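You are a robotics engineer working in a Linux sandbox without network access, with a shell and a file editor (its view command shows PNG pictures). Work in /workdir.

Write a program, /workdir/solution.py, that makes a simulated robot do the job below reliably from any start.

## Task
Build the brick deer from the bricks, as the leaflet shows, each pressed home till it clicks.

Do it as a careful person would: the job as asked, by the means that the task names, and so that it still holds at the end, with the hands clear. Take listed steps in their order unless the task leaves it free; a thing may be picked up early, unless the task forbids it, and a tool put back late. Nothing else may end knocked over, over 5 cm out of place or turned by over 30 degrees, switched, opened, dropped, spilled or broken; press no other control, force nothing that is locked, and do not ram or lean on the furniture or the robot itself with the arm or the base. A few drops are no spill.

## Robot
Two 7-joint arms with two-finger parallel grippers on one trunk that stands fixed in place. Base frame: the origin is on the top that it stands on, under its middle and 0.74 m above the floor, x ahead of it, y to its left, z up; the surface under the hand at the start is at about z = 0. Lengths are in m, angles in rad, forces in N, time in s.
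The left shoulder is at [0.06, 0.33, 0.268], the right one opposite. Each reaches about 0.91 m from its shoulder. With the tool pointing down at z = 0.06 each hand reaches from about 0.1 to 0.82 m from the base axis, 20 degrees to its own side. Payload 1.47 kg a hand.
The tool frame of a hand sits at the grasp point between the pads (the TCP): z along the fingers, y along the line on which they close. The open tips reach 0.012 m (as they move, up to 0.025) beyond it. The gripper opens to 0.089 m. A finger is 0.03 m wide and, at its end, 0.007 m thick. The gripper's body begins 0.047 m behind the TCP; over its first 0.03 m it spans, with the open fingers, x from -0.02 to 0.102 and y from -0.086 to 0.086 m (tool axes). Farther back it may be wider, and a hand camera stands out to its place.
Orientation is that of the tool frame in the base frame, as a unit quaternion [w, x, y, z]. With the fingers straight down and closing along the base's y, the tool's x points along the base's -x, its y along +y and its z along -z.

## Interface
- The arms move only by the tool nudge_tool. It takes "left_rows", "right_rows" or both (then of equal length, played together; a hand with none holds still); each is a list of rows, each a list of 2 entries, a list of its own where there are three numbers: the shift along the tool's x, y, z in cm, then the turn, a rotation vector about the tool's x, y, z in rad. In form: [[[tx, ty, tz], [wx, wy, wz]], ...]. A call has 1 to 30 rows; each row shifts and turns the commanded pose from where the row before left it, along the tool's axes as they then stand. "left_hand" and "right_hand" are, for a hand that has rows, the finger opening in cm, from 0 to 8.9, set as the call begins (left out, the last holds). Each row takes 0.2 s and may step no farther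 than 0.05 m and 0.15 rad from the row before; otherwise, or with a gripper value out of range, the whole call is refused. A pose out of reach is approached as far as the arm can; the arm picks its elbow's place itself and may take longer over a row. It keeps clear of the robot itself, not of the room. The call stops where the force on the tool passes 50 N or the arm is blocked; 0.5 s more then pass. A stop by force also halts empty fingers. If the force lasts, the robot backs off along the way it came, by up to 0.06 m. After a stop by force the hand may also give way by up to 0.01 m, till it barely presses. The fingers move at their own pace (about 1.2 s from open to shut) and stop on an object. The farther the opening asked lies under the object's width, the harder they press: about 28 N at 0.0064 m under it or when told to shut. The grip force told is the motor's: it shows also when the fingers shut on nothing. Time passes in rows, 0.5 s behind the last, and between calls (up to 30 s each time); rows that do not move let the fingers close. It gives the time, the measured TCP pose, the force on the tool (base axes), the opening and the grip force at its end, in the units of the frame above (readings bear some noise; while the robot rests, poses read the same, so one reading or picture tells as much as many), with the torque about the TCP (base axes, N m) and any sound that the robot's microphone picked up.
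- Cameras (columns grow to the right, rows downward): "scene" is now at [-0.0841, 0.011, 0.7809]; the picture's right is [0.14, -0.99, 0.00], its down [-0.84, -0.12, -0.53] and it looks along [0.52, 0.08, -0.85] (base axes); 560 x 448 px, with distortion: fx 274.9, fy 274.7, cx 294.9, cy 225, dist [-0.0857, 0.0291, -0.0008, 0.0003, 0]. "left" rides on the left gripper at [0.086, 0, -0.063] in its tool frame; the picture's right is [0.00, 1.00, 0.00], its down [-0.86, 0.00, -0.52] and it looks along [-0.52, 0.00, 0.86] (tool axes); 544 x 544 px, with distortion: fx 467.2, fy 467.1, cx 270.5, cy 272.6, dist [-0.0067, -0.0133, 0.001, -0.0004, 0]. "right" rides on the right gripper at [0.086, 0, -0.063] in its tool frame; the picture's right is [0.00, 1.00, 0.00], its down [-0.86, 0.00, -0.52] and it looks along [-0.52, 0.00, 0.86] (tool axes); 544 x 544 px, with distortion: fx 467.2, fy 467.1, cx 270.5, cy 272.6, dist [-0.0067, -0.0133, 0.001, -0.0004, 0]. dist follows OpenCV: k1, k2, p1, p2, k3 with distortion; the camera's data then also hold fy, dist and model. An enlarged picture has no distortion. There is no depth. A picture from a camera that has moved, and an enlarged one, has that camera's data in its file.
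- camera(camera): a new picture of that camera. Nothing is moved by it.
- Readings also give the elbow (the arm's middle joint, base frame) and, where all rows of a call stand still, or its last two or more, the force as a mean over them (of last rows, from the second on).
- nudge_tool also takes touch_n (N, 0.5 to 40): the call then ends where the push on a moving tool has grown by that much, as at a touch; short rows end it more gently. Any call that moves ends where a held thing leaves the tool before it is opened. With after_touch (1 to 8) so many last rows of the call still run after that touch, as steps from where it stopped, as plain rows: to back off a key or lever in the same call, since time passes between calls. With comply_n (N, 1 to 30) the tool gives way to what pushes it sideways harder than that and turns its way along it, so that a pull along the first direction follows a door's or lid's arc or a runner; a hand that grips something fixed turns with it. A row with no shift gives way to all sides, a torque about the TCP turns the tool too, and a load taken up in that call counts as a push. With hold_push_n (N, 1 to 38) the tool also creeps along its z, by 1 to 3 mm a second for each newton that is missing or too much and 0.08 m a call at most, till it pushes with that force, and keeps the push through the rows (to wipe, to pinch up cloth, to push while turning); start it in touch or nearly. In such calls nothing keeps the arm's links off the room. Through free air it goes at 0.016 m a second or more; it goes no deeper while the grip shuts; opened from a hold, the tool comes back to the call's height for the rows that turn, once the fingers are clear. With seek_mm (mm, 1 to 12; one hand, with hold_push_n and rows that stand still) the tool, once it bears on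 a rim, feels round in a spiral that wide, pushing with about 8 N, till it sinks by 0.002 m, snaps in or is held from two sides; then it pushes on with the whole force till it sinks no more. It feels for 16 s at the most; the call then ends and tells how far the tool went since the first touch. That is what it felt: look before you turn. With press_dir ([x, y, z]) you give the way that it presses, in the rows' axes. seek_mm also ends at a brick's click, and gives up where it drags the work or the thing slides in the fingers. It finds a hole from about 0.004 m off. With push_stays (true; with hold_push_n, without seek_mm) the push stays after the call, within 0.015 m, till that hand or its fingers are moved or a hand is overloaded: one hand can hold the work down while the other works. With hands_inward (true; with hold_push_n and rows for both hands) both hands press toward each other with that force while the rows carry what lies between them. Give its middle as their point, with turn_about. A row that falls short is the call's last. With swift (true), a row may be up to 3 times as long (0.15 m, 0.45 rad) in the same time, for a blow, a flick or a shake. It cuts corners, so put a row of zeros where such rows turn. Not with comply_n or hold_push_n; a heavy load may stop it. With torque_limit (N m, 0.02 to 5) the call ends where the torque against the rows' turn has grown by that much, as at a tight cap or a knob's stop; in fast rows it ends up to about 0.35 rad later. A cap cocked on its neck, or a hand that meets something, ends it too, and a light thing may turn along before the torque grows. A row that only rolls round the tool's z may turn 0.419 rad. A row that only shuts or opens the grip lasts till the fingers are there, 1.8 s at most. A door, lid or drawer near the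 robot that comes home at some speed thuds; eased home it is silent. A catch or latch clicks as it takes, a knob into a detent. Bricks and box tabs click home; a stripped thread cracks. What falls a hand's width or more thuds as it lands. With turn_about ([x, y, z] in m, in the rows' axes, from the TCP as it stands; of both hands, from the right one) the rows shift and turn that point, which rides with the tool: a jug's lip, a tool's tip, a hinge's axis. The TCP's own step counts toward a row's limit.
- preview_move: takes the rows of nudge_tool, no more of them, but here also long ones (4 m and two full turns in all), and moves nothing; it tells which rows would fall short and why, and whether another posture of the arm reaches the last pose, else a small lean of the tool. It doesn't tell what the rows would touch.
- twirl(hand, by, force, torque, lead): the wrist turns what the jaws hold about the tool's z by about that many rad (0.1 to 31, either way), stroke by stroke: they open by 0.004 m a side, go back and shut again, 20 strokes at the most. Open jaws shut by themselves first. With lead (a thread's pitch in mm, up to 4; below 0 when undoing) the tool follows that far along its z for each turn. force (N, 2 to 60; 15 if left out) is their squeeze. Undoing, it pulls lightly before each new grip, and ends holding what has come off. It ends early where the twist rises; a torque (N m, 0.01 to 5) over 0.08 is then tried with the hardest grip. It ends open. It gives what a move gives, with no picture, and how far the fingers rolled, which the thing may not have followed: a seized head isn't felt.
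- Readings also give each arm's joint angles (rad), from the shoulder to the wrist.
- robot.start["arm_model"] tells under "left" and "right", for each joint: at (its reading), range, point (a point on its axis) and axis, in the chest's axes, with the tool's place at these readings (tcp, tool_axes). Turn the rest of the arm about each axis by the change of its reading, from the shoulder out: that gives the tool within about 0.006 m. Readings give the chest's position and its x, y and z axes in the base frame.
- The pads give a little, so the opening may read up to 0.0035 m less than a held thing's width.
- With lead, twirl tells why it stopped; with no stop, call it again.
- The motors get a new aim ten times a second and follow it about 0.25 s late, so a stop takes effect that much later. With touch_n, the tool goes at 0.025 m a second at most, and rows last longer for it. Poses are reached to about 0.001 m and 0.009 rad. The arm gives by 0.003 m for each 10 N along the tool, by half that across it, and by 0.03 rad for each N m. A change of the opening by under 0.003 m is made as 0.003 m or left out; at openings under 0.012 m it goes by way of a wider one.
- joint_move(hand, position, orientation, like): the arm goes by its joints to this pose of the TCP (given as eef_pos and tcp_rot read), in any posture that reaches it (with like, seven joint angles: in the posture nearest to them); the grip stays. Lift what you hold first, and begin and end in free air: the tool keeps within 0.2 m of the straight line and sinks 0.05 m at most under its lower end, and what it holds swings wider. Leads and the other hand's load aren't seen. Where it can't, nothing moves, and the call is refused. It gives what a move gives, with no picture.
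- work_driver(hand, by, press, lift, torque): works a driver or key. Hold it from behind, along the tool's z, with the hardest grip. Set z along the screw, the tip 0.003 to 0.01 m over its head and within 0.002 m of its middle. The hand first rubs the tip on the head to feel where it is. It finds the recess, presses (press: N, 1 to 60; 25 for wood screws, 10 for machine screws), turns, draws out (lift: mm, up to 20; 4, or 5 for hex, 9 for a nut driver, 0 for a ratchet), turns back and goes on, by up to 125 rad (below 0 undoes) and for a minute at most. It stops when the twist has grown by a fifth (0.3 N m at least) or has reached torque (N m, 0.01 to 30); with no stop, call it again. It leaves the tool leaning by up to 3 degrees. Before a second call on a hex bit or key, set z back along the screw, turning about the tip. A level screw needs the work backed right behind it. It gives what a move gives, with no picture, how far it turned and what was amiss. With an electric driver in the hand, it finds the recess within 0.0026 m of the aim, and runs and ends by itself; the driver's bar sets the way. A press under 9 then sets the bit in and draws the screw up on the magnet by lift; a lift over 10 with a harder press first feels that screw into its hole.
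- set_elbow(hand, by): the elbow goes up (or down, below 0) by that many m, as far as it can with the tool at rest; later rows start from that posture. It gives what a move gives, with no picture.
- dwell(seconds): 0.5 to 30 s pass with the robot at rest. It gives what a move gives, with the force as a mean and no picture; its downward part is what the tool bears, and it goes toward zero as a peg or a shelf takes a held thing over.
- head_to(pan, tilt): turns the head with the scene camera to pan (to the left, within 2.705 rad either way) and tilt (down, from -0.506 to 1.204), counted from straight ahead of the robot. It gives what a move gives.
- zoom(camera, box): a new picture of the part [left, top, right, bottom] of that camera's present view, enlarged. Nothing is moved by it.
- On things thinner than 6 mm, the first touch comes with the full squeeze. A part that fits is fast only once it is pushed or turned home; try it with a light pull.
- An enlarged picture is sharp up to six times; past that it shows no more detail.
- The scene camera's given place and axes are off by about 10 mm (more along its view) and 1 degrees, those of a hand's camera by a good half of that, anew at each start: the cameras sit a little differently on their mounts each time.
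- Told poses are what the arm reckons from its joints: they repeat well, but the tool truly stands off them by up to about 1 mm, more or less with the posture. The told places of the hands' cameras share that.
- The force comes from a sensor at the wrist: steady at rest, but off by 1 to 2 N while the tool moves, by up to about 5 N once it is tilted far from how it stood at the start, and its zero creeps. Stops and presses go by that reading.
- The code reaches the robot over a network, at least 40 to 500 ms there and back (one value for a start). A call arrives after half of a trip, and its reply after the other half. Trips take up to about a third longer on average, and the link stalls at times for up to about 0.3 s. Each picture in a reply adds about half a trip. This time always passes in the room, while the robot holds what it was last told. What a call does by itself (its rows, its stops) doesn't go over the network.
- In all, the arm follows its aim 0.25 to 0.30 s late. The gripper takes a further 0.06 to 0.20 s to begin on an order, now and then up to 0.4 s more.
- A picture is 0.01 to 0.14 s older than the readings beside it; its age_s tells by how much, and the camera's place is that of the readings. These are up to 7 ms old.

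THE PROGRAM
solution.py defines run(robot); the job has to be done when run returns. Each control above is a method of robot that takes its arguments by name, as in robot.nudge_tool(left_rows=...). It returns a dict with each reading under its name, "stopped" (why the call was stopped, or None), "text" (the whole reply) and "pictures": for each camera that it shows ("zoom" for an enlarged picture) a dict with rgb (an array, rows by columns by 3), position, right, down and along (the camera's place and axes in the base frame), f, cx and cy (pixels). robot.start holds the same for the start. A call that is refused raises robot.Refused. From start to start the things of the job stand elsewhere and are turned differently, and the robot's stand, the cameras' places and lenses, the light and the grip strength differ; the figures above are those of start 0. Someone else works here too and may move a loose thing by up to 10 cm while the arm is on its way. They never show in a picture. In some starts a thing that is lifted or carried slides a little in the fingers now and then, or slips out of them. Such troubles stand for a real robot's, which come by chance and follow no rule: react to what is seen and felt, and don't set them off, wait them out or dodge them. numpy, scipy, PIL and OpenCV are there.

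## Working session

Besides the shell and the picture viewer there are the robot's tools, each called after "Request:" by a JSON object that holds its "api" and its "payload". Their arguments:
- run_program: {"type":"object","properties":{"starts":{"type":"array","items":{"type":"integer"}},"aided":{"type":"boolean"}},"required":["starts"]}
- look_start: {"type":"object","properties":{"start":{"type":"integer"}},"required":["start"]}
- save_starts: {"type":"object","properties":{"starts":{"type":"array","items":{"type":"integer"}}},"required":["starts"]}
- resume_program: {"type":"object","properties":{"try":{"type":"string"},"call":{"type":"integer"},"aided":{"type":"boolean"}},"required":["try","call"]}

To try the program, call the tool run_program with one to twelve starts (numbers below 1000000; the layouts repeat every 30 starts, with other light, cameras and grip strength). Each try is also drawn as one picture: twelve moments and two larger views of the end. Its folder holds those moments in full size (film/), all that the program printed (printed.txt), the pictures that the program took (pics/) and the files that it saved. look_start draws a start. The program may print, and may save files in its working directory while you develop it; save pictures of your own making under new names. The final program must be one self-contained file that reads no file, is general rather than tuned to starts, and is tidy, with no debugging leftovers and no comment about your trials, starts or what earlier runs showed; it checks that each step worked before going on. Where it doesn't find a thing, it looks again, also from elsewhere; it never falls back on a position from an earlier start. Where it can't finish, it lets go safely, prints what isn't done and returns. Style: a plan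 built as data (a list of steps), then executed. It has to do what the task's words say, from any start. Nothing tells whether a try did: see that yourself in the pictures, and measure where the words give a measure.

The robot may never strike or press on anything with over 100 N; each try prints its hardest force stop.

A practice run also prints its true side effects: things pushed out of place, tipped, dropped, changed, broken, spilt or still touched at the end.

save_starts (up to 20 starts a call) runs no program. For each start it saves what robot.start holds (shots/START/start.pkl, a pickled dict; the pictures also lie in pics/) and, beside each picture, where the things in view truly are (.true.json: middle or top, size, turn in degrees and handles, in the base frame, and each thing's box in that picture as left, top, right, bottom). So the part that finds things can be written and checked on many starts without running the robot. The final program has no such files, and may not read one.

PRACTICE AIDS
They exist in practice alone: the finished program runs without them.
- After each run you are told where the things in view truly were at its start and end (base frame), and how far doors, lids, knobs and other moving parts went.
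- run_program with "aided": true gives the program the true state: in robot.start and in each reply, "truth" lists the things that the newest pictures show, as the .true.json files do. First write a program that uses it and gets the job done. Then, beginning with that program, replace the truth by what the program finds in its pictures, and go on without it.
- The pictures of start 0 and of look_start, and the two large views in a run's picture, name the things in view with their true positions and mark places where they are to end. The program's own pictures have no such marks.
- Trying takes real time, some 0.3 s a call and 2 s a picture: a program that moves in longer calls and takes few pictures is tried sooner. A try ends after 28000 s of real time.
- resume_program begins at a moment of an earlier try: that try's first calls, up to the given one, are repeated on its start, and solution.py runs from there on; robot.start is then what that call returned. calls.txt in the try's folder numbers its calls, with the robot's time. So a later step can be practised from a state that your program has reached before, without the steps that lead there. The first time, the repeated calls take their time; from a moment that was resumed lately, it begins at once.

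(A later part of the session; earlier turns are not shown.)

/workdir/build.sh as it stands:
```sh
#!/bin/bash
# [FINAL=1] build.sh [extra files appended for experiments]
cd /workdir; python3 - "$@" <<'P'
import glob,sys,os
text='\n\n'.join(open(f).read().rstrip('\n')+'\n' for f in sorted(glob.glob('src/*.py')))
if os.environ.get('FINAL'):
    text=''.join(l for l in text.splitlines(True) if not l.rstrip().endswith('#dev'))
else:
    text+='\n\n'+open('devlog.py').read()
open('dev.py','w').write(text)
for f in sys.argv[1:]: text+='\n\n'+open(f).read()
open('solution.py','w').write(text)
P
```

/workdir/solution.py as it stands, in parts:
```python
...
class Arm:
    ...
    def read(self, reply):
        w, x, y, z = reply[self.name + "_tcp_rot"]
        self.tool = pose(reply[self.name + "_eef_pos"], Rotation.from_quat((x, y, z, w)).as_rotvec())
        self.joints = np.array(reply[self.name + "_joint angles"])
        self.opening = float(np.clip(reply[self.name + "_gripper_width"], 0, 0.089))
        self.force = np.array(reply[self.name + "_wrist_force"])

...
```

```bash
cd /workdir && cat src/70_moves.py; cat devlog.py
```

```text
# ---------------------------------------------------------------- choosing grips and postures

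FINGER_HALF = 0.015
PRESSING_DEPTH, FULL_DEPTH = 0.0112, 0.045
TIP_OVER_TABLE = 0.0014
HOVER = 0.06
ROOMY, SNUG = 0.018, 0.008
LEAST_ROOM = 0.003
LEANS = (-0.55, -0.4, -0.25, 0.0, 0.25, 0.5, 0.75, 1.0, 1.17)

# tool: its pose in the brick's frame; face: the one that the brick is to be laid on, or None if it is to be pressed.
Grip = namedtuple("Grip", "tool width face cost")
Approach = namedtuple("Approach", "goal joints cost")
Take = namedtuple("Take", "arm brick grip opening approach")


def laying_lean(tool, face):
    """The lean of a tool, given in a brick's frame, that turns a face down as far as it can; and what is left over."""
    x, _, z = face @ tool[:3, :3]
    wanted = np.arctan2(-x, z)
    lean = np.clip(wanted, LEANS[0], LEANS[-1])
    return lean, abs(wanted - lean)


def finger_place(solid, tool, axis, floors, depth, offsets):
    """Where, from a tool's pose in the middle of a brick, the fingertips cover most of two opposite faces, and how much.

    floors: for each pose of the brick that counts, the tool's lean and the table's depth under the brick's middle.
    """
    back = inverse(tool)
    tips = np.full(len(offsets), apply(back, solid.corners)[:, 2].min() + depth)
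    for lean, below in floors:
        room = below - TIP_OVER_TABLE + offsets * np.sin(lean) - FINGER_HALF * abs(np.sin(lean))
        tips = np.minimum(tips, room / np.cos(lean))
    x, _, z = apply(back, solid.points).T
    covered = np.maximum(tips[:, None] - z, 0) * (np.abs(x - offsets[:, None]) < FINGER_HALF)
    along = solid.points[:, axis]
    cover = np.minimum(covered @ (along < along.min() + 0.0003), covered @ (along > along.max() - 0.0003))
    best = np.argmax(cover * (1 - 12 * np.abs(offsets)))
    return pose((offsets[best], 0, tips[best])), cover[best]


def grips(brick, face, floor):
    """The grips on a loose brick with which it can be laid on a face; with no face, those to press it home with."""
    solid, middle = KINDS[brick.kind].solid, middle_of(brick)
    result = []
    for axis, side, lean in itertools.product(range(3), (1, -1), LEANS if face else [0.0]):
        way = side * brick.pose[:3, axis]
        tool = inverse(brick.pose) @ downward(middle, np.arctan2(way[1], way[0]) + np.pi / 2, lean)
        width = np.ptp(solid.hull @ tool[:3, 1]).round(4)
        if abs(way[2]) > 0.72 or width > 0.07 or (face or BOTTOM)[axis]:
            continue
        later, left_over = laying_lean(tool, face or BOTTOM)
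        falls_upright = 0.7 * np.arctan(solid.size[abs(1 - axis)] / solid.size[2] / 1.2)
        if left_over > (falls_upright if face == BOTTOM else 0.05):
            continue
        lowest = (apply(inverse(tool), solid.hull) @ (-np.sin(later), 0, np.cos(later))).max()
        depth, offsets = (FULL_DEPTH, np.linspace(-0.04, 0.04, 21)) if face else (PRESSING_DEPTH, np.zeros(1))
        tips, cover = finger_place(solid, tool, axis, [(lean, middle[2] - floor), (later, lowest)], depth, offsets)
        if cover > 0.002:
            cost = (abs(lean) + abs(later)) / 2 + 2 * left_over + 3 * abs(way[2]) + (0.015 / cover if face else 0)
            result.append(Grip(tool @ tips @ pose((0, 0, -finger_reach(width))), width, face, cost))
    return result


def width_of(held):
    return np.ptp(apply(held.pose, held.solid.hull)[:, 1])


def just_over(goal):
    return raised(goal, 0.024)


def hover_over(goal):
    return just_over(goal) @ pose((0, 0, -HOVER))


def approaches(space, goals):
    """For each goal, the best posture over it from which the tool can glide down to it, or None."""
    arm, goals = space.arm, np.array(goals)
    result = [None] * len(goals)
    joints, which = arm.postures(goals)
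    if not len(which):
        return result
    strain = arm.strain(joints)
    joints, low = space.glide(joints, just_over(goals[which]))
    joints[low > 0], high = space.glide(joints[low > 0], hover_over(goals[which[low > 0]]))
    room = low.copy()
    room[low > 0] = np.minimum(low[low > 0], high)
    costs = np.maximum(strain, arm.strain(joints)) + 100 * np.maximum(0.022 - room, 0)
    for i in np.argsort(-costs):
        if room[i] > LEAST_ROOM:
            result[which[i]] = Approach(goals[which[i]], joints[i], costs[i])
    return result


def cheapest(options):
    return min(filter(None, options), key=lambda option: option.cost, default=None)


def to_press(brick):
    return [None] if lies_flat(brick.pose) else []


def lying_face(brick):
    kind = KINDS[brick.kind]
    return min((BOTTOM,) + kind.halfway + kind.rests, key=lambda face: brick.pose[2, :3] @ face)


def floors_for(brick):
    """The heights that the fingertips may go down to, each with its cost; a tilted or raised brick lies on something."""
    if lies_flat(brick.pose):
        return [(0.0, 0.0)]
    lowest = apply(brick.pose, body_of(brick).solid.hull)[:, 2].min()
    propped = lowest > 0.003 or brick.pose[2, :3] @ lying_face(brick) > -0.99
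    under = max(lowest, BASE_TOP) + 0.001
    return [(0.0, 2.0 * propped), (under, 0.5)] + [(under + BRICK, 1.0)] * int(lowest > 0.003)


def to_right(brick):
    return [BOTTOM]


def to_turn_halfway(brick):
    halfway = KINDS[brick.kind].halfway
    return [] if lying_face(brick) in halfway + (BOTTOM,) else halfway


def to_shift(brick):
    return [] if lying_face(brick) == BOTTOM else [lying_face(brick)]


class Planner:
    """Chooses the arm, the grip and the postures with which a brick is taken and put."""

    def __init__(self, rig, table):
        self.rig, self.table = rig, table

    def catches(self, brick, grip):
        """Whether the closing fingers would meet another brick too."""
        balls = hand_balls(grip.width)
        centres = apply(brick.pose @ grip.tool, balls[:, :3])
        others = self.table.standing() + [body_of(other) for other in self.table.loose if other is not brick]
        return any((box_distance(box_around(body), centres) < balls[:, 3]).any() for body in others)

    def takes(self, bricks, faces):
        """The ways in which one of these loose bricks can be taken, the best first; faces(brick) tells what for."""
        table, result = self.table, []
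        for brick, arm in itertools.product(bricks, self.rig.arms):
            options = [grip._replace(cost=grip.cost + extra) for face in faces(brick) for floor, extra in floors_for(brick)
                       for grip in grips(brick, face, floor) if not self.catches(brick, grip)]
            for width in {grip.width for grip in options}:
                left = [grip for grip in options if grip.width == width]
                for spare, extra in ((ROOMY, 0.0), (SNUG, 1.0)):
                    space = table.space(arm, width + spare, without=brick)
                    found = approaches(space, [brick.pose @ grip.tool for grip in left])
                    result += [Take(arm, brick, grip, width + spare, way._replace(cost=way.cost + extra + grip.cost))
                               for grip, way in zip(left, found) if way]
                    left = [grip for grip, way in zip(left, found) if not way]
        return sorted(result, key=lambda take: take.approach.cost)

    def seating(self, arm, step, tool, width):
        """The best way to bring a step's brick to its seat, given the tool's pose in the brick's frame."""
        seats = alike(step.kind, self.table.base @ seat_of(step))
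        return cheapest(approaches(self.table.space(arm, width + SNUG), [seat @ tool for seat in seats]))

    def direct(self, step, bricks):
        """The best way to take one of these bricks so that the same hand can press it home, or None."""
        best, lowest = None, np.inf
        for take in self.takes(bricks, to_press):
            if take.approach.cost >= lowest:
                break
            way = self.seating(take.arm, step, take.grip.tool, take.grip.width)
            if way is not None:
                solid = KINDS[step.kind].solid
                cost = take.approach.cost + way.cost + (take.grip.width > solid.size[:2].min() + 0.002)
                cost += 0.05 * take.arm.effort(take.approach.joints, way.joints)
                if cost < lowest:
                    best, lowest = take, cost
        return best

    def spots(self):
        """Free places on the table, those first that have been seen well and are handy for both arms."""
        table = self.table
        cells = table.cells[::3]
        boxes = table.space(self.rig.arms[0], 0).boxes
        free = np.min([box_distance(box, cells + (0, 0, 0.01)) for box in boxes], 0)
        beside = np.linalg.norm(cells - table.base[:3, 3], axis=1)
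        reaches = np.array([np.linalg.norm((cells - arm.shoulder)[:, :2], axis=1) for arm in self.rig.arms])
        unsure = np.array([min(table.interest[table.near(cell, 0.05)].max(), 1) for cell in cells])
        costs = np.abs(reaches - 0.48).max(0) + 3 * np.maximum(0.08 - free, 0) + 2 * np.maximum(0.2 - beside, 0) + unsure
        chosen = []
        for i in np.argsort(costs):
            if free[i] > 0.035 and all(np.linalg.norm(cells[i] - other) > 0.06 for other in chosen) and len(chosen) < 10:
                chosen.append(cells[i])
        return chosen

    def layings(self, arm, kind, held, face):
        """The ways to lay a held brick on a face, the best first, each with the brick as it will then lie."""
        space = self.table.space(arm, width_of(held) + ROOMY, held)
        lean = laying_lean(inverse(held.pose), face)[0]
        over = pose(-apply(held.pose, held.solid.middle)) @ held.pose
        found = []
        for rank, spot in enumerate(self.spots()):
            places = [grounded(held.solid, downward(spot, yaw, lean) @ over) for yaw in VIEW_YAWS]
            ways = filter(None, approaches(space, [place @ inverse(held.pose) for place in places]))
            found += [way._replace(cost=way.cost + 0.15 * rank) for way in sorted(ways, key=lambda way: way.cost)[:3]]
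        return [(way, Loose(kind, resting(held.solid, way.goal @ held.pose, face), 0.25))
                for way in sorted(found, key=lambda way: way.cost)]

    def helpful(self, layings):
        """The first of these layings after which the brick can be taken on towards its seat, or None."""
        for way, brick in layings:
            if lies_flat(brick.pose):
                if self.direct(self.table.steps_for(brick.kind)[0], [brick]):
                    return way, brick
            elif self.takes([brick], to_right) or self.takes([brick], to_turn_halfway):
                return way, brick
        return None

    def relay(self, bricks, useful):
        """A way to take one of these bricks so that it has useful layings, or None."""
        for faces in (to_right, to_turn_halfway, to_shift):
            for take in self.takes(bricks, faces)[:6]:
                held = Body(KINDS[take.brick.kind].solid, inverse(take.grip.tool))
                with self.table.lacking(take.brick):
                    if useful(self.layings(take.arm, take.brick.kind, held, take.grip.face)):
                        return take
        return None

    def choose(self, step):
        """What to take next for a step: a brick for its seat, one to lay down better, or one that is in the way."""
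        table = self.table
        bricks = table.known(step.kind)
        bricks = [brick for brick in bricks if table.at_base(middle_of(brick)) and not lies_flat(brick.pose)] or bricks
        places = [middle_of(brick) for brick in bricks] + [(table.base @ seat_of(step))[:3, 3]]
        beside = [other for other in table.loose if table.steps_for(other.kind)
                  and any(0 < np.linalg.norm(middle_of(other) - place) < 0.09 for place in places)]
        take = (self.direct(step, bricks) or self.relay(bricks, self.helpful) or self.relay(beside, self.helpful)
                or self.relay(bricks, bool))
        if take is None:
            for brick in bricks:
                table.mistrust(brick, 0.04)
            raise Setback(f"no hand can reach a {step.kind}")
        return take
import time, os
np.set_printoptions(precision=4, suppress=True, linewidth=200)
LOG = []
PICS = [3]
def p6(T): return np.r_[T[:3, 3] * 1000, np.degrees(turn_of(T))].round(2)
def log(*a):
    if not LOG: LOG.append(open('log.txt' if __name__ != 'dev' else '/tmp/log.txt', 'w'))
    print(*a, file=LOG[0], flush=True)
import pickle
SOLIDS = {k: v.solid for k, v in KINDS.items()}
def name_of(solid): return [k for k, v in SOLIDS.items() if v is solid][0]
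def dump(rig):
    t = getattr(rig, 'table', None)
    if t is None or not LOG or __name__ == 'dev': return
    rig.shots = getattr(rig, 'shots', 0) + 1
    st = dict(call=rig.calls, arms=[{k: getattr(a, k) for k in 'tool joints opening force correction tint mount'.split()} for a in rig.arms],
              held=[a.held and (name_of(a.held.solid), a.held.pose) for a in rig.arms], built=len(t.built), fallen=set(t.fallen), loose=[tuple(b) for b in t.loose],
              table={k: getattr(t, k) for k in 'leaflet wall cups base'.split()}, cells=np.float32(t.cells) if rig.shots == 1 else None, interest=np.float16(t.interest))
    with open('states.pkl', 'ab') as f: pickle.dump(st, f)
def restore(rig, st, cells):
    t = Table(rig, st['table']['leaflet'], st['table']['wall'], st['table']['cups']); t.__dict__.update(st['table'])
    t.fallen = set(st.get('fallen', ()))
    t.cells, t.interest, t.patience = np.float64(cells), np.float64(st['interest']) + 1e-6, np.ones(len(cells))
    t.built = [Body(KINDS[s.kind].solid, seat_of(s)) for s in PLAN[:st['built']]]; t.loose = [Loose(*b) for b in st['loose']]
    for a, d, h in zip(rig.arms, st['arms'], st['held']):
        a.__dict__.update(d); a.held = h and Body(SOLIDS[h[0]], h[1])
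    return t
```

```bash
cd /workdir && ./build.sh && python3 -c "import ast;ast.parse(open('solution.py').read())" && cp -r src src_035
```

```text
(no output)
```

Request:
{"api": "run_program", "payload": {"starts": [120,121,122,123,124,125,126,127,128,129,130,131]}}

```text
start 120: the program ran to its end; ended at 997 s after 685 calls; force stops 0; side effects: none; picture: runs/035_start120/film.png
truly, at the start (base frame, m): green base plate middle [0.468, 0.031, 0.005], turned 8.0 degrees; black two-by-two brick middle [0.276, 0.102, 0.012], turned -90.0 degrees; black two-by-two brick middle [0.648, 0.003, 0.012], turned 15.0 degrees; brown two-by-two brick middle [0.197, 0.099, 0.012], turned -179.0 degrees; brown two-by-two brick middle [0.838, -0.197, 0.012], turned 128.0 degrees; brown two-by-six brick middle [0.212, -0.011, 0.012], turned 40.0 degrees; white two-by-two sloped brick middle [0.635, 0.242, 0.012], turned -117.0 degrees; white two-by-two brick middle [0.675, -0.059, 0.012], turned -5.0 degrees; brown two-by-two brick middle [0.614, -0.115, 0.012], turned -20.0 degrees; brown two-by-three brick middle [0.757, -0.084, 0.012], turned -57.0 degrees; brown two-by-four building plate middle [0.5, -0.116, 0.005], turned -19.0 degrees; beige one-by-two brick middle [0.735, -0.012, 0.012], turned -51.0 degrees; beige one-by-two brick middle [0.455, 0.172, 0.012], turned 44.0 degrees; beige one-by-four building plate middle [0.403, -0.161, 0.005], turned 116.0 degrees; beige one-by-four building plate middle [0.743, 0.126, 0.005], turned -24.0 degrees; leaflet middle [0.434, -0.35, 0.133], turned 178.0 degrees
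truly, at the end (base frame, m): green base plate middle [0.459, 0.03, 0.005], turned 9.0 degrees; black two-by-two brick middle [0.491, 0.035, 0.018], turned 99.0 degrees; black two-by-two brick middle [0.428, 0.025, 0.018], turned -81.0 degrees; brown two-by-two brick middle [0.491, 0.035, 0.037], turned -81.0 degrees; brown two-by-two brick middle [0.491, 0.035, 0.095], turned 99.0 degrees; brown two-by-six brick middle [0.459, 0.03, 0.057], turned 9.0 degrees; white two-by-two sloped brick middle [0.427, 0.025, 0.076], turned 9.0 degrees; white two-by-two brick middle [0.491, 0.035, 0.076], turned -171.0 degrees; brown two-by-two brick middle [0.428, 0.025, 0.037], turned 9.0 degrees; brown two-by-three brick middle [0.499, 0.037, 0.114], turned -171.0 degrees; brown two-by-four building plate middle [0.491, 0.036, 0.127], turned -81.0 degrees; beige one-by-two brick middle [0.487, 0.059, 0.14], turned -171.0 degrees; beige one-by-two brick middle [0.494, 0.012, 0.14], turned 9.0 degrees; beige one-by-four building plate middle [0.494, 0.012, 0.153], turned -171.0 degrees; beige one-by-four building plate middle [0.487, 0.059, 0.153], turned 9.0 degrees
The deer is built.

start 121: the program ran to its end; ended at 1436 s after 858 calls; force stops 0; side effects: none; picture: runs/035_start121/film.png
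truly, at the start (base frame, m): green base plate middle [0.673, 0.157, 0.005], turned -64.0 degrees; black two-by-two brick middle [0.33, 0.25, 0.012], turned 72.0 degrees; black two-by-two brick middle [0.797, 0.154, 0.012], turned 112.0 degrees; brown two-by-two brick middle [0.514, -0.085, 0.012], turned 27.0 degrees; brown two-by-two brick middle [0.843, -0.051, 0.012], turned 58.0 degrees; brown two-by-six brick middle [0.358, -0.061, 0.012], turned -166.0 degrees; white two-by-two sloped brick middle [0.454, -0.045, 0.012], turned -179.0 degrees; white two-by-two brick middle [0.586, -0.07, 0.012], turned 119.0 degrees; brown two-by-two brick middle [0.75, 0.013, 0.012], turned 67.0 degrees; brown two-by-three brick middle [0.652, -0.184, 0.012], turned 148.0 degrees; brown two-by-four building plate middle [0.221, -0.019, 0.005], turned -43.0 degrees; beige one-by-two brick middle [0.642, -0.067, 0.012], turned -94.0 degrees; beige one-by-two brick middle [0.612, 0.03, 0.012], turned 15.0 degrees; beige one-by-four building plate middle [0.379, 0.032, 0.005], turned -68.0 degrees; beige one-by-four building plate middle [0.715, -0.075, 0.005], turned 66.0 degrees; leaflet middle [0.63, -0.348, 0.133], turned 176.0 degrees
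truly, at the end (base frame, m): green base plate middle [0.661, 0.163, 0.005], turned -63.0 degrees; black two-by-two brick middle [0.646, 0.192, 0.018], turned -153.0 degrees; black two-by-two brick middle [0.675, 0.135, 0.018], turned 27.0 degrees; brown two-by-two brick middle [0.675, 0.135, 0.037], turned 27.0 degrees; brown two-by-two brick middle [0.646, 0.192, 0.095], turned -63.0 degrees; brown two-by-six brick middle [0.66, 0.163, 0.057], turned 117.0 degrees; white two-by-two sloped brick middle [0.675, 0.135, 0.076], turned 117.0 degrees; white two-by-two brick middle [0.646, 0.192, 0.076], turned 27.0 degrees; brown two-by-two brick middle [0.646, 0.192, 0.037], turned 27.0 degrees; brown two-by-three brick middle [0.642, 0.199, 0.114], turned 117.0 degrees; brown two-by-four building plate middle [0.646, 0.192, 0.127], turned 27.0 degrees; beige one-by-two brick middle [0.624, 0.181, 0.14], turned 117.0 degrees; beige one-by-two brick middle [0.667, 0.202, 0.14], turned -63.0 degrees; beige one-by-four building plate middle [0.667, 0.202, 0.153], turned -63.0 degrees; beige one-by-four building plate middle [0.624, 0.181, 0.153], turned -63.0 degrees
front leg: the brick does not go onto its studs
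front leg: the left arm was stopped: stopped (left hand): the held thing left the tool; the commanded pose is now the measured one
tail: the left hand was stopped on its way down
tail: the left arm was stopped: stopped (left hand): the held thing left the tool; the commanded pose is now the measured one
neck: the brick is not in the right hand
brow: no brown 2x4 plate is to be found
left antler's stem: the brick is not in the left hand
The deer is built.

start 122: the program ran to its end; ended at 625 s after 370 calls; force stops 0; side effects: none; picture: runs/035_start122/film.png
truly, at the start (base frame, m): green base plate middle [0.383, -0.16, 0.005], turned -158.0 degrees; black two-by-two brick middle [0.767, -0.128, 0.012], turned -64.0 degrees; black two-by-two brick middle [0.365, 0.126, 0.012], turned -140.0 degrees; brown two-by-two brick middle [0.441, 0.082, 0.012], turned 16.0 degrees; brown two-by-two brick middle [0.286, 0.051, 0.012], turned 71.0 degrees; brown two-by-six brick middle [0.559, 0.028, 0.012], turned -28.0 degrees; white two-by-two sloped brick middle [0.345, 0.065, 0.012], turned 85.0 degrees; white two-by-two brick middle [0.396, 0.009, 0.012], turned -173.0 degrees; brown two-by-two brick middle [0.163, 0.016, 0.012], turned -167.0 degrees; brown two-by-three brick middle [0.197, -0.244, 0.012], turned -138.0 degrees; brown two-by-four building plate middle [0.316, -0.035, 0.005], turned -71.0 degrees; beige one-by-two brick middle [0.206, 0.192, 0.012], turned 115.0 degrees; beige one-by-two brick middle [0.592, -0.146, 0.012], turned -52.0 degrees; beige one-by-four building plate middle [0.656, -0.003, 0.005], turned -48.0 degrees; beige one-by-four building plate middle [0.112, 0.159, 0.005], turned 67.0 degrees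; leaflet middle [0.388, 0.343, 0.133], turned 2.0 degrees
truly, at the end (base frame, m): green base plate middle [0.379, -0.159, 0.005], turned -158.0 degrees; black two-by-two brick middle [0.409, -0.147, 0.018], turned 22.0 degrees; black two-by-two brick middle [0.35, -0.171, 0.018], turned -68.0 degrees; brown two-by-two brick middle [0.35, -0.171, 0.037], turned -68.0 degrees; brown two-by-two brick middle [0.409, -0.147, 0.037], turned 112.0 degrees; brown two-by-six brick middle [0.379, -0.159, 0.057], turned 22.0 degrees; white two-by-two sloped brick middle [0.35, -0.172, 0.076], turned 22.0 degrees; white two-by-two brick middle [0.396, 0.009, 0.012], turned -173.0 degrees; brown two-by-two brick middle [0.163, 0.016, 0.012], turned -167.0 degrees; brown two-by-three brick middle [0.197, -0.244, 0.012], turned -138.0 degrees; brown two-by-four building plate middle [0.316, -0.035, 0.005], turned -71.0 degrees; beige one-by-two brick middle [0.206, 0.192, 0.012], turned 115.0 degrees; beige one-by-two brick middle [0.592, -0.146, 0.012], turned -52.0 degrees; beige one-by-four building plate middle [0.656, -0.003, 0.005], turned -48.0 degrees; beige one-by-four building plate middle [0.112, 0.159, 0.005], turned 67.0 degrees
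chest: there is no place to look from
chest: there is no place to look from
chest: there is no place to look from
chest: there is no place to look from
chest: there is no place to look from
chest: there is no place to look from
chest: there is no place to look from
chest: there is no place to look from
chest: there is no place to look from
chest: there is no place to look from
chest: there is no place to look from
chest: there is no place to look from
chest: there is no place to look from
chest: there is no place to look from
chest: there is no place to look from
chest: there is no place to look from
Not done: chest, neck, head, brow, right antler's stem, left antler's stem, right antler's top, left antler's top, firming the tail, firming the left antler's top

start 123: the program ran to its end; ended at 1079 s after 694 calls; force stops 0; side effects: none; picture: runs/035_start123/film.png
truly, at the start (base frame, m): green base plate middle [0.522, 0.064, 0.005], turned 95.0 degrees; black two-by-two brick middle [0.306, -0.108, 0.012], turned 91.0 degrees; black two-by-two brick middle [0.707, -0.019, 0.012], turned -150.0 degrees; brown two-by-two brick middle [0.353, 0.263, 0.012], turned -179.0 degrees; brown two-by-two brick middle [0.669, -0.088, 0.012], turned 144.0 degrees; brown two-by-six brick middle [0.12, 0.097, 0.012], turned 101.0 degrees; white two-by-two sloped brick middle [0.502, -0.127, 0.012], turned 57.0 degrees; white two-by-two brick middle [0.395, -0.178, 0.012], turned -128.0 degrees; brown two-by-two brick middle [0.694, 0.198, 0.012], turned 92.0 degrees; brown two-by-three brick middle [0.734, -0.178, 0.012], turned -4.0 degrees; brown two-by-four building plate middle [0.322, 0.071, 0.005], turned 48.0 degrees; beige one-by-two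 brick middle [0.808, -0.135, 0.012], turned -142.0 degrees; beige one-by-two brick middle [0.425, 0.039, 0.012], turned 155.0 degrees; beige one-by-four building plate middle [0.609, 0.154, 0.005], turned 95.0 degrees; beige one-by-four building plate middle [0.593, -0.108, 0.005], turned -62.0 degrees; leaflet middle [0.546, -0.338, 0.133], turned -179.0 degrees
truly, at the end (base frame, m): green base plate middle [0.511, 0.065, 0.005], turned 95.0 degrees; black two-by-two brick middle [0.508, 0.097, 0.018], turned -85.0 degrees; black two-by-two brick middle [0.514, 0.033, 0.018], turned 95.0 degrees; brown two-by-two brick middle [0.508, 0.097, 0.095], turned 5.0 degrees; brown two-by-two brick middle [0.514, 0.033, 0.037], turned -175.0 degrees; brown two-by-six brick middle [0.511, 0.065, 0.057], turned 95.0 degrees; white two-by-two sloped brick middle [0.514, 0.033, 0.076], turned 95.0 degrees; white two-by-two brick middle [0.508, 0.097, 0.076], turned -85.0 degrees; brown two-by-two brick middle [0.508, 0.097, 0.037], turned -85.0 degrees; brown two-by-three brick middle [0.507, 0.105, 0.114], turned -85.0 degrees; brown two-by-four building plate middle [0.507, 0.097, 0.127], turned 5.0 degrees; beige one-by-two brick middle [0.483, 0.095, 0.14], turned -85.0 degrees; beige one-by-two brick middle [0.531, 0.099, 0.14], turned 95.0 degrees; beige one-by-four building plate middle [0.483, 0.095, 0.153], turned 95.0 degrees; beige one-by-four building plate middle [0.531, 0.099, 0.153], turned -85.0 degrees
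chest: there is no place to look from
chest: there is no place to look from
chest: no white 2x2 is to be found
The deer is built.

start 124: the program ran to its end; ended at 1150 s after 673 calls; force stops 0; side effects: none; picture: runs/035_start124/film.png
truly, at the start (base frame, m): green base plate middle [0.55, -0.066, 0.005], turned 83.0 degrees; black two-by-two brick middle [0.335, -0.007, 0.012], turned 7.0 degrees; black two-by-two brick middle [0.745, -0.203, 0.012], turned 52.0 degrees; brown two-by-two brick middle [0.32, -0.188, 0.012], turned 83.0 degrees; brown two-by-two brick middle [0.661, -0.18, 0.012], turned -133.0 degrees; brown two-by-six brick middle [0.152, -0.075, 0.012], turned -31.0 degrees; white two-by-two sloped brick middle [0.771, -0.078, 0.012], turned -33.0 degrees; white two-by-two brick middle [0.712, 0.215, 0.012], turned -167.0 degrees; brown two-by-two brick middle [0.737, 0.0, 0.012], turned 24.0 degrees; brown two-by-three brick middle [0.687, 0.118, 0.012], turned 67.0 degrees; brown two-by-four building plate middle [0.443, 0.164, 0.005], turned -2.0 degrees; beige one-by-two brick middle [0.764, 0.055, 0.012], turned -19.0 degrees; beige one-by-two brick middle [0.485, 0.063, 0.012], turned 7.0 degrees; beige one-by-four building plate middle [0.225, 0.191, 0.005], turned -84.0 degrees; beige one-by-four building plate middle [0.406, 0.113, 0.005], turned 175.0 degrees; leaflet middle [0.463, -0.34, 0.133], turned -174.0 degrees
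truly, at the end (base frame, m): green base plate middle [0.534, -0.068, 0.005], turned 85.0 degrees; black two-by-two brick middle [0.532, -0.1, 0.018], turned -95.0 degrees; black two-by-two brick middle [0.537, -0.036, 0.018], turned 175.0 degrees; brown two-by-two brick middle [0.532, -0.1, 0.037], turned -5.0 degrees; brown two-by-two brick middle [0.537, -0.036, 0.095], turned -5.0 degrees; brown two-by-six brick middle [0.534, -0.068, 0.057], turned -95.0 degrees; white two-by-two sloped brick middle [0.531, -0.1, 0.076], turned 85.0 degrees; white two-by-two brick middle [0.537, -0.036, 0.076], turned 175.0 degrees; brown two-by-two brick middle [0.537, -0.036, 0.037], turned -95.0 degrees; brown two-by-three brick middle [0.538, -0.028, 0.114], turned -95.0 degrees; brown two-by-four building plate middle [0.537, -0.036, 0.127], turned -5.0 degrees; beige one-by-two brick middle [0.513, -0.034, 0.14], turned -95.0 degrees; beige one-by-two brick middle [0.561, -0.038, 0.14], turned -95.0 degrees; beige one-by-four building plate middle [0.513, -0.034, 0.152], turned 85.0 degrees; beige one-by-four building plate middle [0.561, -0.038, 0.153], turned -95.0 degrees
front leg: the brown 2x2 is not where it was
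body: the brick is not in the left hand
tail: the white slope is not where it was
The deer is built.

start 125: the program ran to its end; ended at 1325 s after 723 calls; force stops 0; side effects: none; picture: runs/035_start125/film.png
truly, at the start (base frame, m): green base plate middle [0.477, -0.175, 0.005], turned 59.0 degrees; black two-by-two brick middle [0.398, -0.037, 0.012], turned -20.0 degrees; black two-by-two brick middle [0.364, 0.04, 0.012], turned 156.0 degrees; brown two-by-two brick middle [0.42, 0.09, 0.012], turned -169.0 degrees; brown two-by-two brick middle [0.247, 0.048, 0.012], turned 79.0 degrees; brown two-by-six brick middle [0.783, -0.003, 0.012], turned -15.0 degrees; white two-by-two sloped brick middle [0.615, -0.003, 0.012], turned -36.0 degrees; white two-by-two brick middle [0.161, 0.165, 0.012], turned 127.0 degrees; brown two-by-two brick middle [0.404, 0.169, 0.012], turned -75.0 degrees; brown two-by-three brick middle [0.292, -0.082, 0.012], turned -135.0 degrees; brown two-by-four building plate middle [0.245, 0.132, 0.005], turned -126.0 degrees; beige one-by-two brick middle [0.105, -0.038, 0.012], turned -118.0 degrees; beige one-by-two brick middle [0.607, -0.18, 0.012], turned 17.0 degrees; beige one-by-four building plate middle [0.623, -0.11, 0.005], turned 147.0 degrees; beige one-by-four building plate middle [0.18, -0.1, 0.005], turned 66.0 degrees; leaflet middle [0.418, 0.337, 0.133], turned -1.0 degrees
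truly, at the end (base frame, m): green base plate middle [0.46, -0.179, 0.005], turned 60.0 degrees; black two-by-two brick middle [0.476, -0.151, 0.018], turned -120.0 degrees; black two-by-two brick middle [0.444, -0.206, 0.018], turned -120.0 degrees; brown two-by-two brick middle [0.444, -0.206, 0.037], turned -30.0 degrees; brown two-by-two brick middle [0.476, -0.151, 0.037], turned -30.0 degrees; brown two-by-six brick middle [0.46, -0.179, 0.057], turned 60.0 degrees; white two-by-two sloped brick middle [0.444, -0.206, 0.076], turned 60.0 degrees; white two-by-two brick middle [0.476, -0.151, 0.076], turned 150.0 degrees; brown two-by-two brick middle [0.476, -0.151, 0.095], turned -30.0 degrees; brown two-by-three brick middle [0.479, -0.144, 0.114], turned -120.0 degrees; brown two-by-four building plate middle [0.475, -0.15, 0.127], turned -30.0 degrees; beige one-by-two brick middle [0.454, -0.138, 0.14], turned 60.0 degrees; beige one-by-two brick middle [0.496, -0.162, 0.14], turned -120.0 degrees; beige one-by-four building plate middle [0.496, -0.162, 0.153], turned 60.0 degrees; beige one-by-four building plate middle [0.454, -0.138, 0.152], turned 60.0 degrees
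hind hoof: the right arm was stopped: stopped (right hand): the held thing left the tool; the commanded pose is now the measured one
neck: no brown 2x2 is to be found
head: the right arm was stopped: stopped (right hand): the held thing left the tool; the commanded pose is now the measured one
The deer is built.

start 126: the program ran to its end; ended at 1371 s after 727 calls; force stops 0; side effects: none; picture: runs/035_start126/film.png
truly, at the start (base frame, m): green base plate middle [0.449, 0.006, 0.005], turned -2.0 degrees; black two-by-two brick middle [0.452, 0.1, 0.012], turned -164.0 degrees; black two-by-two brick middle [0.202, -0.24, 0.012], turned 140.0 degrees; brown two-by-two brick middle [0.605, -0.063, 0.012], turned -86.0 degrees; brown two-by-two brick middle [0.106, 0.191, 0.012], turned -21.0 degrees; brown two-by-six brick middle [0.691, -0.02, 0.012], turned 126.0 degrees; white two-by-two sloped brick middle [0.02, -0.116, 0.012], turned -102.0 degrees; white two-by-two brick middle [0.309, 0.048, 0.012], turned -19.0 degrees; brown two-by-two brick middle [0.158, -0.091, 0.012], turned 99.0 degrees; brown two-by-three brick middle [0.296, 0.132, 0.012], turned 35.0 degrees; brown two-by-four building plate middle [0.793, -0.018, 0.005], turned -45.0 degrees; beige one-by-two brick middle [0.343, -0.174, 0.012], turned 47.0 degrees; beige one-by-two brick middle [0.593, -0.248, 0.012], turned 50.0 degrees; beige one-by-four building plate middle [0.521, -0.188, 0.005], turned -142.0 degrees; beige one-by-four building plate middle [0.466, -0.106, 0.005], turned -73.0 degrees; leaflet middle [0.421, 0.303, 0.133], turned -3.0 degrees
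truly, at the end (base frame, m): green base plate middle [0.436, 0.006, 0.005], turned -3.0 degrees; black two-by-two brick middle [0.468, 0.004, 0.018], turned -3.0 degrees; black two-by-two brick middle [0.404, 0.008, 0.018], turned -3.0 degrees; brown two-by-two brick middle [0.468, 0.004, 0.037], turned 177.0 degrees; brown two-by-two brick middle [0.404, 0.007, 0.095], turned -3.0 degrees; brown two-by-six brick middle [0.436, 0.006, 0.057], turned 177.0 degrees; white two-by-two sloped brick middle [0.468, 0.004, 0.076], turned 177.0 degrees; white two-by-two brick middle [0.404, 0.008, 0.076], turned -3.0 degrees; brown two-by-two brick middle [0.404, 0.008, 0.037], turned 177.0 degrees; brown two-by-three brick middle [0.396, 0.008, 0.114], turned 177.0 degrees; brown two-by-four building plate middle [0.404, 0.007, 0.127], turned 87.0 degrees; beige one-by-two brick middle [0.405, 0.031, 0.14], turned 177.0 degrees; beige one-by-two brick middle [0.402, -0.017, 0.14], turned 177.0 degrees; beige one-by-four building plate middle [0.402, -0.017, 0.152], turned -3.0 degrees; beige one-by-four building plate middle [0.405, 0.031, 0.153], turned 176.0 degrees
The deer is built.

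start 127: the program ran to its end; ended at 1133 s after 648 calls; force stops 0; side effects: none; picture: runs/035_start127/film.png
truly, at the start (base frame, m): green base plate middle [0.471, -0.024, 0.005], turned -14.0 degrees; black two-by-two brick middle [0.481, 0.128, 0.012], turned 50.0 degrees; black two-by-two brick middle [0.004, 0.174, 0.012], turned 94.0 degrees; brown two-by-two brick middle [0.551, 0.08, 0.012], turned -90.0 degrees; brown two-by-two brick middle [0.122, -0.225, 0.012], turned -144.0 degrees; brown two-by-six brick middle [0.642, 0.134, 0.012], turned 94.0 degrees; white two-by-two sloped brick middle [0.288, 0.079, 0.012], turned 114.0 degrees; white two-by-two brick middle [0.286, -0.056, 0.012], turned 31.0 degrees; brown two-by-two brick middle [0.153, 0.092, 0.012], turned 120.0 degrees; brown two-by-three brick middle [0.152, 0.215, 0.012], turned 50.0 degrees; brown two-by-four building plate middle [0.611, -0.017, 0.005], turned -141.0 degrees; beige one-by-two brick middle [0.174, -0.18, 0.012], turned 177.0 degrees; beige one-by-two brick middle [0.521, -0.168, 0.012], turned 125.0 degrees; beige one-by-four building plate middle [0.457, -0.202, 0.005], turned 7.0 degrees; beige one-by-four building plate middle [0.273, 0.011, 0.005], turned 29.0 degrees; leaflet middle [0.451, 0.329, 0.133], turned -4.0 degrees
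truly, at the end (base frame, m): green base plate middle [0.457, -0.026, 0.005], turned -15.0 degrees; black two-by-two brick middle [0.488, -0.034, 0.018], turned 75.0 degrees; black two-by-two brick middle [0.426, -0.018, 0.018], turned -105.0 degrees; brown two-by-two brick middle [0.426, -0.018, 0.095], turned -105.0 degrees; brown two-by-two brick middle [0.426, -0.018, 0.037], turned 75.0 degrees; brown two-by-six brick middle [0.457, -0.026, 0.057], turned 165.0 degrees; white two-by-two sloped brick middle [0.488, -0.034, 0.076], turned 165.0 degrees; white two-by-two brick middle [0.426, -0.018, 0.076], turned 75.0 degrees; brown two-by-two brick middle [0.488, -0.034, 0.037], turned -15.0 degrees; brown two-by-three brick middle [0.418, -0.016, 0.114], turned -15.0 degrees; brown two-by-four building plate middle [0.426, -0.018, 0.127], turned -105.0 degrees; beige one-by-two brick middle [0.432, 0.005, 0.14], turned 165.0 degrees; beige one-by-two brick middle [0.42, -0.042, 0.14], turned 165.0 degrees; beige one-by-four building plate middle [0.419, -0.042, 0.152], turned -15.0 degrees; beige one-by-four building plate middle [0.432, 0.005, 0.153], turned -15.0 degrees
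hind leg: the brown 2x2 is not where it was
The deer is built.

start 128: the program ran to its end; ended at 1034 s after 650 calls; force stops 0; side effects: none; picture: runs/035_start128/film.png
truly, at the start (base frame, m): green base plate middle [0.283, 0.035, 0.005], turned -88.0 degrees; black two-by-two brick middle [0.162, 0.038, 0.012], turned -156.0 degrees; brown two-by-two brick middle [0.271, -0.157, 0.012], turned -74.0 degrees; brown two-by-two brick middle [0.184, 0.297, 0.012], turned 139.0 degrees; brown two-by-six brick middle [0.443, 0.057, 0.012], turned -83.0 degrees; white two-by-two sloped brick middle [0.544, 0.311, 0.012], turned -127.0 degrees; white two-by-two brick middle [0.381, 0.125, 0.012], turned -127.0 degrees; brown two-by-two brick middle [0.244, 0.321, 0.012], turned 37.0 degrees; brown two-by-three brick middle [0.387, 0.35, 0.012], turned -43.0 degrees; brown two-by-four building plate middle [0.359, -0.283, 0.005], turned 90.0 degrees; beige one-by-two brick middle [0.439, 0.147, 0.012], turned -141.0 degrees; beige one-by-two brick middle [0.124, -0.17, 0.012], turned 72.0 degrees; beige one-by-four building plate middle [0.182, -0.177, 0.005], turned -77.0 degrees; beige one-by-four building plate middle [0.172, 0.097, 0.005], turned 28.0 degrees; leaflet middle [0.626, 0.049, 0.133], turned -79.0 degrees
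truly, at the end (base frame, m): green base plate middle [0.279, 0.032, 0.005], turned -88.0 degrees; black two-by-two brick middle [0.278, 0.064, 0.018], turned 2.0 degrees; black two-by-two brick middle [0.28, 0.0, 0.018], turned -178.0 degrees; brown two-by-two brick middle [0.28, 0.0, 0.037], turned 2.0 degrees; brown two-by-two brick middle [0.184, 0.297, 0.012], turned 139.0 degrees; brown two-by-six brick middle [0.279, 0.032, 0.057], turned -88.0 degrees; white two-by-two sloped brick middle [0.28, 0.0, 0.076], turned 92.0 degrees; white two-by-two brick middle [0.278, 0.064, 0.076], turned 92.0 degrees; brown two-by-two brick middle [0.277, 0.064, 0.037], turned 92.0 degrees; brown two-by-three brick middle [0.387, 0.35, 0.012], turned -43.0 degrees; brown two-by-four building plate middle [0.359, -0.283, 0.005], turned 90.0 degrees; beige one-by-two brick middle [0.439, 0.147, 0.012], turned -141.0 degrees; beige one-by-two brick middle [0.124, -0.17, 0.012], turned 72.0 degrees; beige one-by-four building plate middle [0.182, -0.177, 0.005], turned -77.0 degrees; beige one-by-four building plate middle [0.172, 0.097, 0.005], turned 28.0 degrees
front hoof: there is no place to look from
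front hoof: there is no place to look from
tail: the white slope is not where it was
neck: the brick is not in the right hand
neck: the brick is not in the right hand
neck: the brick is not in the right hand
neck: the brick is not in the right hand
neck: the brick is not in the right hand
neck: the brick is not in the right hand
neck: the brick is not in the right hand
neck: the brick is not in the right hand
neck: the brick is not in the right hand
neck: the brick is not in the right hand
neck: the brick is not in the right hand
neck: the brick is not in the right hand
neck: the brick is not in the right hand
neck: the brick is not in the right hand
neck: the brick is not in the right hand
neck: there is no clear way for the right arm
Not done: neck, head, brow, right antler's stem, left antler's stem, right antler's top, left antler's top, firming the tail, firming the left antler's top

start 129: the program ran to its end; ended at 959 s after 658 calls; force stops 0; side effects: none; picture: runs/035_start129/film.png
truly, at the start (base frame, m): green base plate middle [0.288, -0.253, 0.005], turned 172.0 degrees; black two-by-two brick middle [0.417, -0.101, 0.012], turned 166.0 degrees; black two-by-two brick middle [0.165, -0.115, 0.012], turned -48.0 degrees; brown two-by-two brick middle [0.449, -0.373, 0.012], turned 56.0 degrees; brown two-by-two brick middle [0.169, 0.154, 0.012], turned -65.0 degrees; brown two-by-six brick middle [0.387, -0.484, 0.012], turned -84.0 degrees; white two-by-two sloped brick middle [0.061, 0.17, 0.012], turned 110.0 degrees; white two-by-two brick middle [0.185, 0.094, 0.012], turned -45.0 degrees; brown two-by-two brick middle [0.16, -0.014, 0.012], turned -36.0 degrees; brown two-by-three brick middle [0.11, 0.086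, 0.012], turned -135.0 degrees; brown two-by-four building plate middle [0.051, -0.197, 0.005], turned -43.0 degrees; beige one-by-two brick middle [0.02, 0.119, 0.012], turned -139.0 degrees; beige one-by-two brick middle [0.461, -0.257, 0.012], turned -164.0 degrees; beige one-by-four building plate middle [0.465, -0.32, 0.005], turned 138.0 degrees; beige one-by-four building plate middle [-0.088, -0.148, 0.005], turned 116.0 degrees; leaflet middle [0.586, -0.04, 0.133], turned -42.0 degrees
truly, at the end (base frame, m): green base plate middle [0.278, -0.244, 0.005], turned 173.0 degrees; black two-by-two brick middle [0.247, -0.24, 0.018], turned 173.0 degrees; black two-by-two brick middle [0.31, -0.248, 0.018], turned 173.0 degrees; brown two-by-two brick middle [0.247, -0.24, 0.037], turned 83.0 degrees; brown two-by-two brick middle [0.247, -0.24, 0.095], turned -97.0 degrees; brown two-by-six brick middle [0.279, -0.244, 0.057], turned -7.0 degrees; white two-by-two sloped brick middle [0.31, -0.248, 0.076], turned 173.0 degrees; white two-by-two brick middle [0.247, -0.24, 0.076], turned -7.0 degrees; brown two-by-two brick middle [0.31, -0.248, 0.037], turned -97.0 degrees; brown two-by-three brick middle [0.239, -0.24, 0.114], turned 173.0 degrees; brown two-by-four building plate middle [0.247, -0.24, 0.127], turned -97.0 degrees; beige one-by-two brick middle [0.244, -0.264, 0.14], turned 173.0 degrees; beige one-by-two brick middle [0.249, -0.217, 0.14], turned -7.0 degrees; beige one-by-four building plate middle [0.249, -0.217, 0.153], turned -7.0 degrees; beige one-by-four building plate middle [0.244, -0.264, 0.153], turned 174.0 degrees
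The deer is built.

start 130: the program ran to its end; ended at 1045 s after 651 calls; force stops 0; side effects: none; picture: runs/035_start130/film.png
truly, at the start (base frame, m): green base plate middle [0.403, -0.14, 0.005], turned -168.0 degrees; black two-by-two brick middle [0.577, 0.044, 0.012], turned 169.0 degrees; black two-by-two brick middle [0.244, 0.009, 0.012], turned 120.0 degrees; brown two-by-two brick middle [0.712, -0.013, 0.012], turned 60.0 degrees; brown two-by-two brick middle [0.479, 0.066, 0.012], turned -175.0 degrees; brown two-by-six brick middle [0.644, 0.041, 0.012], turned -75.0 degrees; white two-by-two sloped brick middle [0.305, 0.012, 0.012], turned -14.0 degrees; white two-by-two brick middle [0.087, 0.021, 0.012], turned -65.0 degrees; brown two-by-two brick middle [0.395, -0.017, 0.012], turned -50.0 degrees; brown two-by-three brick middle [0.192, 0.152, 0.012], turned 126.0 degrees; brown two-by-four building plate middle [0.796, -0.139, 0.005], turned 110.0 degrees; beige one-by-two brick middle [0.306, 0.1, 0.012], turned -65.0 degrees; beige one-by-two brick middle [0.627, -0.162, 0.012], turned -8.0 degrees; beige one-by-four building plate middle [0.473, -0.033, 0.005], turned -178.0 degrees; beige one-by-four building plate middle [0.098, 0.181, 0.005], turned -110.0 degrees; leaflet middle [0.377, 0.353, 0.133], turned -3.0 degrees
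truly, at the end (base frame, m): green base plate middle [0.391, -0.147, 0.005], turned -167.0 degrees; black two-by-two brick middle [0.36, -0.154, 0.018], turned 102.0 degrees; black two-by-two brick middle [0.423, -0.14, 0.018], turned 103.0 degrees; brown two-by-two brick middle [0.423, -0.14, 0.037], turned -167.0 degrees; brown two-by-two brick middle [0.36, -0.154, 0.037], turned 102.0 degrees; brown two-by-six brick middle [0.391, -0.147, 0.057], turned -167.0 degrees; white two-by-two sloped brick middle [0.36, -0.154, 0.076], turned 13.0 degrees; white two-by-two brick middle [0.423, -0.14, 0.076], turned -167.0 degrees; brown two-by-two brick middle [0.423, -0.14, 0.095], turned -77.0 degrees; brown two-by-three brick middle [0.43, -0.138, 0.114], turned -167.0 degrees; brown two-by-four building plate middle [0.422, -0.139, 0.127], turned -77.0 degrees; beige one-by-two brick middle [0.417, -0.116, 0.14], turned -167.0 degrees; beige one-by-two brick middle [0.428, -0.163, 0.14], turned -167.0 degrees; beige one-by-four building plate middle [0.428, -0.163, 0.153], turned -167.0 degrees; beige one-by-four building plate middle [0.417, -0.116, 0.153], turned 12.0 degrees
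chest: something lies where the white 2x2 was to be laid
The deer is built.

start 131: the program ran to its end; ended at 932 s after 620 calls; force stops 0; side effects: none; picture: runs/035_start131/film.png
truly, at the start (base frame, m): green base plate middle [0.371, -0.14, 0.005], turned 16.0 degrees; black two-by-two brick middle [0.464, 0.037, 0.012], turned -75.0 degrees; black two-by-two brick middle [0.765, -0.003, 0.012], turned 41.0 degrees; brown two-by-two brick middle [0.215, -0.078, 0.012], turned 143.0 degrees; brown two-by-two brick middle [0.586, 0.139, 0.012], turned 39.0 degrees; brown two-by-six brick middle [0.63, -0.033, 0.012], turned -96.0 degrees; white two-by-two sloped brick middle [0.754, -0.19, 0.012], turned -152.0 degrees; white two-by-two brick middle [0.579, 0.207, 0.012], turned -121.0 degrees; brown two-by-two brick middle [0.789, 0.099, 0.012], turned -157.0 degrees; brown two-by-three brick middle [0.782, -0.077, 0.012], turned -6.0 degrees; brown two-by-four building plate middle [0.366, 0.074, 0.005], turned -70.0 degrees; beige one-by-two brick middle [0.64, 0.243, 0.012], turned -96.0 degrees; beige one-by-two brick middle [0.201, 0.108, 0.012], turned 31.0 degrees; beige one-by-four building plate middle [0.394, -0.022, 0.005], turned 69.0 degrees; beige one-by-four building plate middle [0.525, 0.196, 0.005], turned 98.0 degrees; leaflet middle [0.484, -0.351, 0.133], turned 180.0 degrees
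truly, at the end (base frame, m): green base plate middle [0.362, -0.13, 0.005], turned 16.0 degrees; black two-by-two brick middle [0.332, -0.138, 0.018], turned -164.0 degrees; black two-by-two brick middle [0.393, -0.121, 0.018], turned 106.0 degrees; brown two-by-two brick middle [0.393, -0.121, 0.095], turned -74.0 degrees; brown two-by-two brick middle [0.332, -0.138, 0.037], turned -74.0 degrees; brown two-by-six brick middle [0.362, -0.129, 0.057], turned -164.0 degrees; white two-by-two sloped brick middle [0.332, -0.138, 0.076], turned 16.0 degrees; white two-by-two brick middle [0.393, -0.121, 0.076], turned 16.0 degrees; brown two-by-two brick middle [0.393, -0.121, 0.037], turned -164.0 degrees; brown two-by-three brick middle [0.401, -0.118, 0.114], turned -164.0 degrees; brown two-by-four building plate middle [0.393, -0.12, 0.127], turned 106.0 degrees; beige one-by-two brick middle [0.399, -0.143, 0.14], turned -165.0 degrees; beige one-by-two brick middle [0.386, -0.097, 0.14], turned 16.0 degrees; beige one-by-four building plate middle [0.386, -0.097, 0.152], turned -165.0 degrees; beige one-by-four building plate middle [0.399, -0.143, 0.153], turned -165.0 degrees
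The deer is built.
```

```bash
cd /workdir; cat rp.py; grep -n "STEP chest" runs/035_start122/log.txt | head -3; awk '/STEP tail/{f=1} f' runs/035_start122/log.txt | grep -v "press\|  at " | cut -c1-170 | head -50
```

```text
from dv import *
import dev
class R:
    class Refused(Exception): pass
class Run:
    def __init__(self,d):
        self.d=d=glob.glob('runs/'+d+'*')[0] if not d.startswith('runs') else d; self.s=int(d.split('start')[1].split('_')[0]); self.st=[]
        with open(d+'/states.pkl','rb') as f:
            try:
                while 1: self.st.append(pickle.load(f))
            except EOFError: pass
        self.fs=sorted(glob.glob(d+'/pics/*.png'),key=lambda f:int(f.split('/')[-1].split('_')[0]))[-len(self.st):]
        k=self.s if os.path.exists(f'shots/{self.s}') else self.s%30
        self.start=start(k)
    def index(self,call): return int(np.argmin([abs(s['call']-call) for s in self.st]))
    def at(self,i):
        r=R(); r.start=self.start; rig=Rig(r); t=restore(rig,self.st[i],self.st[0]['cells']); lo=Lookout(rig,t); b=Builder(rig,t,lo)
        pic=load(self.fs[i]); rig.picture=lambda *a,**k: pic
        arm=min(rig.arms,key=lambda a:np.linalg.norm((a.tool@a.mount)[:3,3]-pic['position']))
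        b.carried=arm.held and name_of(arm.held.solid)
        return rig,t,lo,b,arm,View(pic,arm.correction,arm.tint)
273:STEP chest call 298
310:STEP chest call 349
312:STEP chest call 349
STEP tail call 254
 take white slope right [345.25  66.     0.06   0.01  -0.01  85.45] (0, 0, -1) to None lean -0.0 0.032 0.0
  travel left 1 0.0 [0.0317 0.0318]
  travel right 1 0.03 [0.05 0.05]
  survey right 1 2 known 5 green 0.0
  moved by [-0.35  0.04 -0.13] from survey [-0.54 -0.11  0.  ]
  gripped 0.0317 [-0.23  0.31  0.04  0.01  0.16 -0.08] [0.2 0.1 0.4]
  travel right 1 0.01 [0.05 0.05]
  held [ 0.06 -0.97  0.29  0.01  0.03  0.13] 0.73
  survey right 0 1 known 4 green 0.0
  seat [1.81 0.88 0.3  0.26] 0.83
  held [ 0.    0.16 -0.21  0.01  0.03  0.05] 0.72
  seat [-0.13  0.25 -0.02  0.02] 0.89
  touch 4.0 [0.74 2.95] [-0.4 -0.3  3.1]
  held [-0.03  0.09  0.36  0.01 -0.05 -0.06] 0.71
  seat [ 0.1  -0.05 -0.2  -0.  ] 0.9
  settle -0.31 [ 0.52  0.01 -1.  ]
  touch 3.55 [-0.3  -0.56] [-0.3 -0.1  2.3]
   HEARD 293 nudge_tool None ['heard: click']
   ease [-0.1  0.   0.7] -0.05 True
  survey right 0 2 known 4 green 0.0
  seat [ 0.75 -0.28  0.64  0.25] 0.83
  confirm 140 0.79
STEP chest call 298
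  travel right 1 0.03 [0.0358 0.0346]
  survey right 1 4 known 5 green 0.0
  travel right 1 0.02 [0.05 0.05]
  travel left 1 0.18 [0.0314 0.0339]
  survey left 0 1 known 5 green 0.0
  travel left 1 0.0 [0.0316 0.0318]
  travel right 1 0.06 [0.05 0.05]
  survey right 2 3 known 6 green 0.0
  travel right 1 0.13 [0.05 0.05]
  survey right 5 1 known 8 green 0.0
  travel right 1 0.02 [0.05 0.05]
  travel left 1 0.04 [0.05 0.05]
  survey left 3 2 known 8 green 0.0
  travel left 1 0.02 [0.0298 0.0318]
  travel right 1 0.04 [0.05 0.05]
  survey right 3 2 known 8 green 0.0
  travel right 1 0.03 [0.05 0.05]
  travel left 1 0.03 [0.05 0.05]
  survey left 3 1 known 8 green 0.0
  travel left 1 0.04 [0.05 0.05]
  survey left 2 3 known 8 green 0.0
  travel left 1 0.02 [0.0339 0.0318]
  travel right 1 0.02 [0.05 0.05]
  survey right 1 3 known 8 green 0.0
  travel right 1 0.01 [0.05 0.05]
  survey right 2 0 known 8 green 0.0
```

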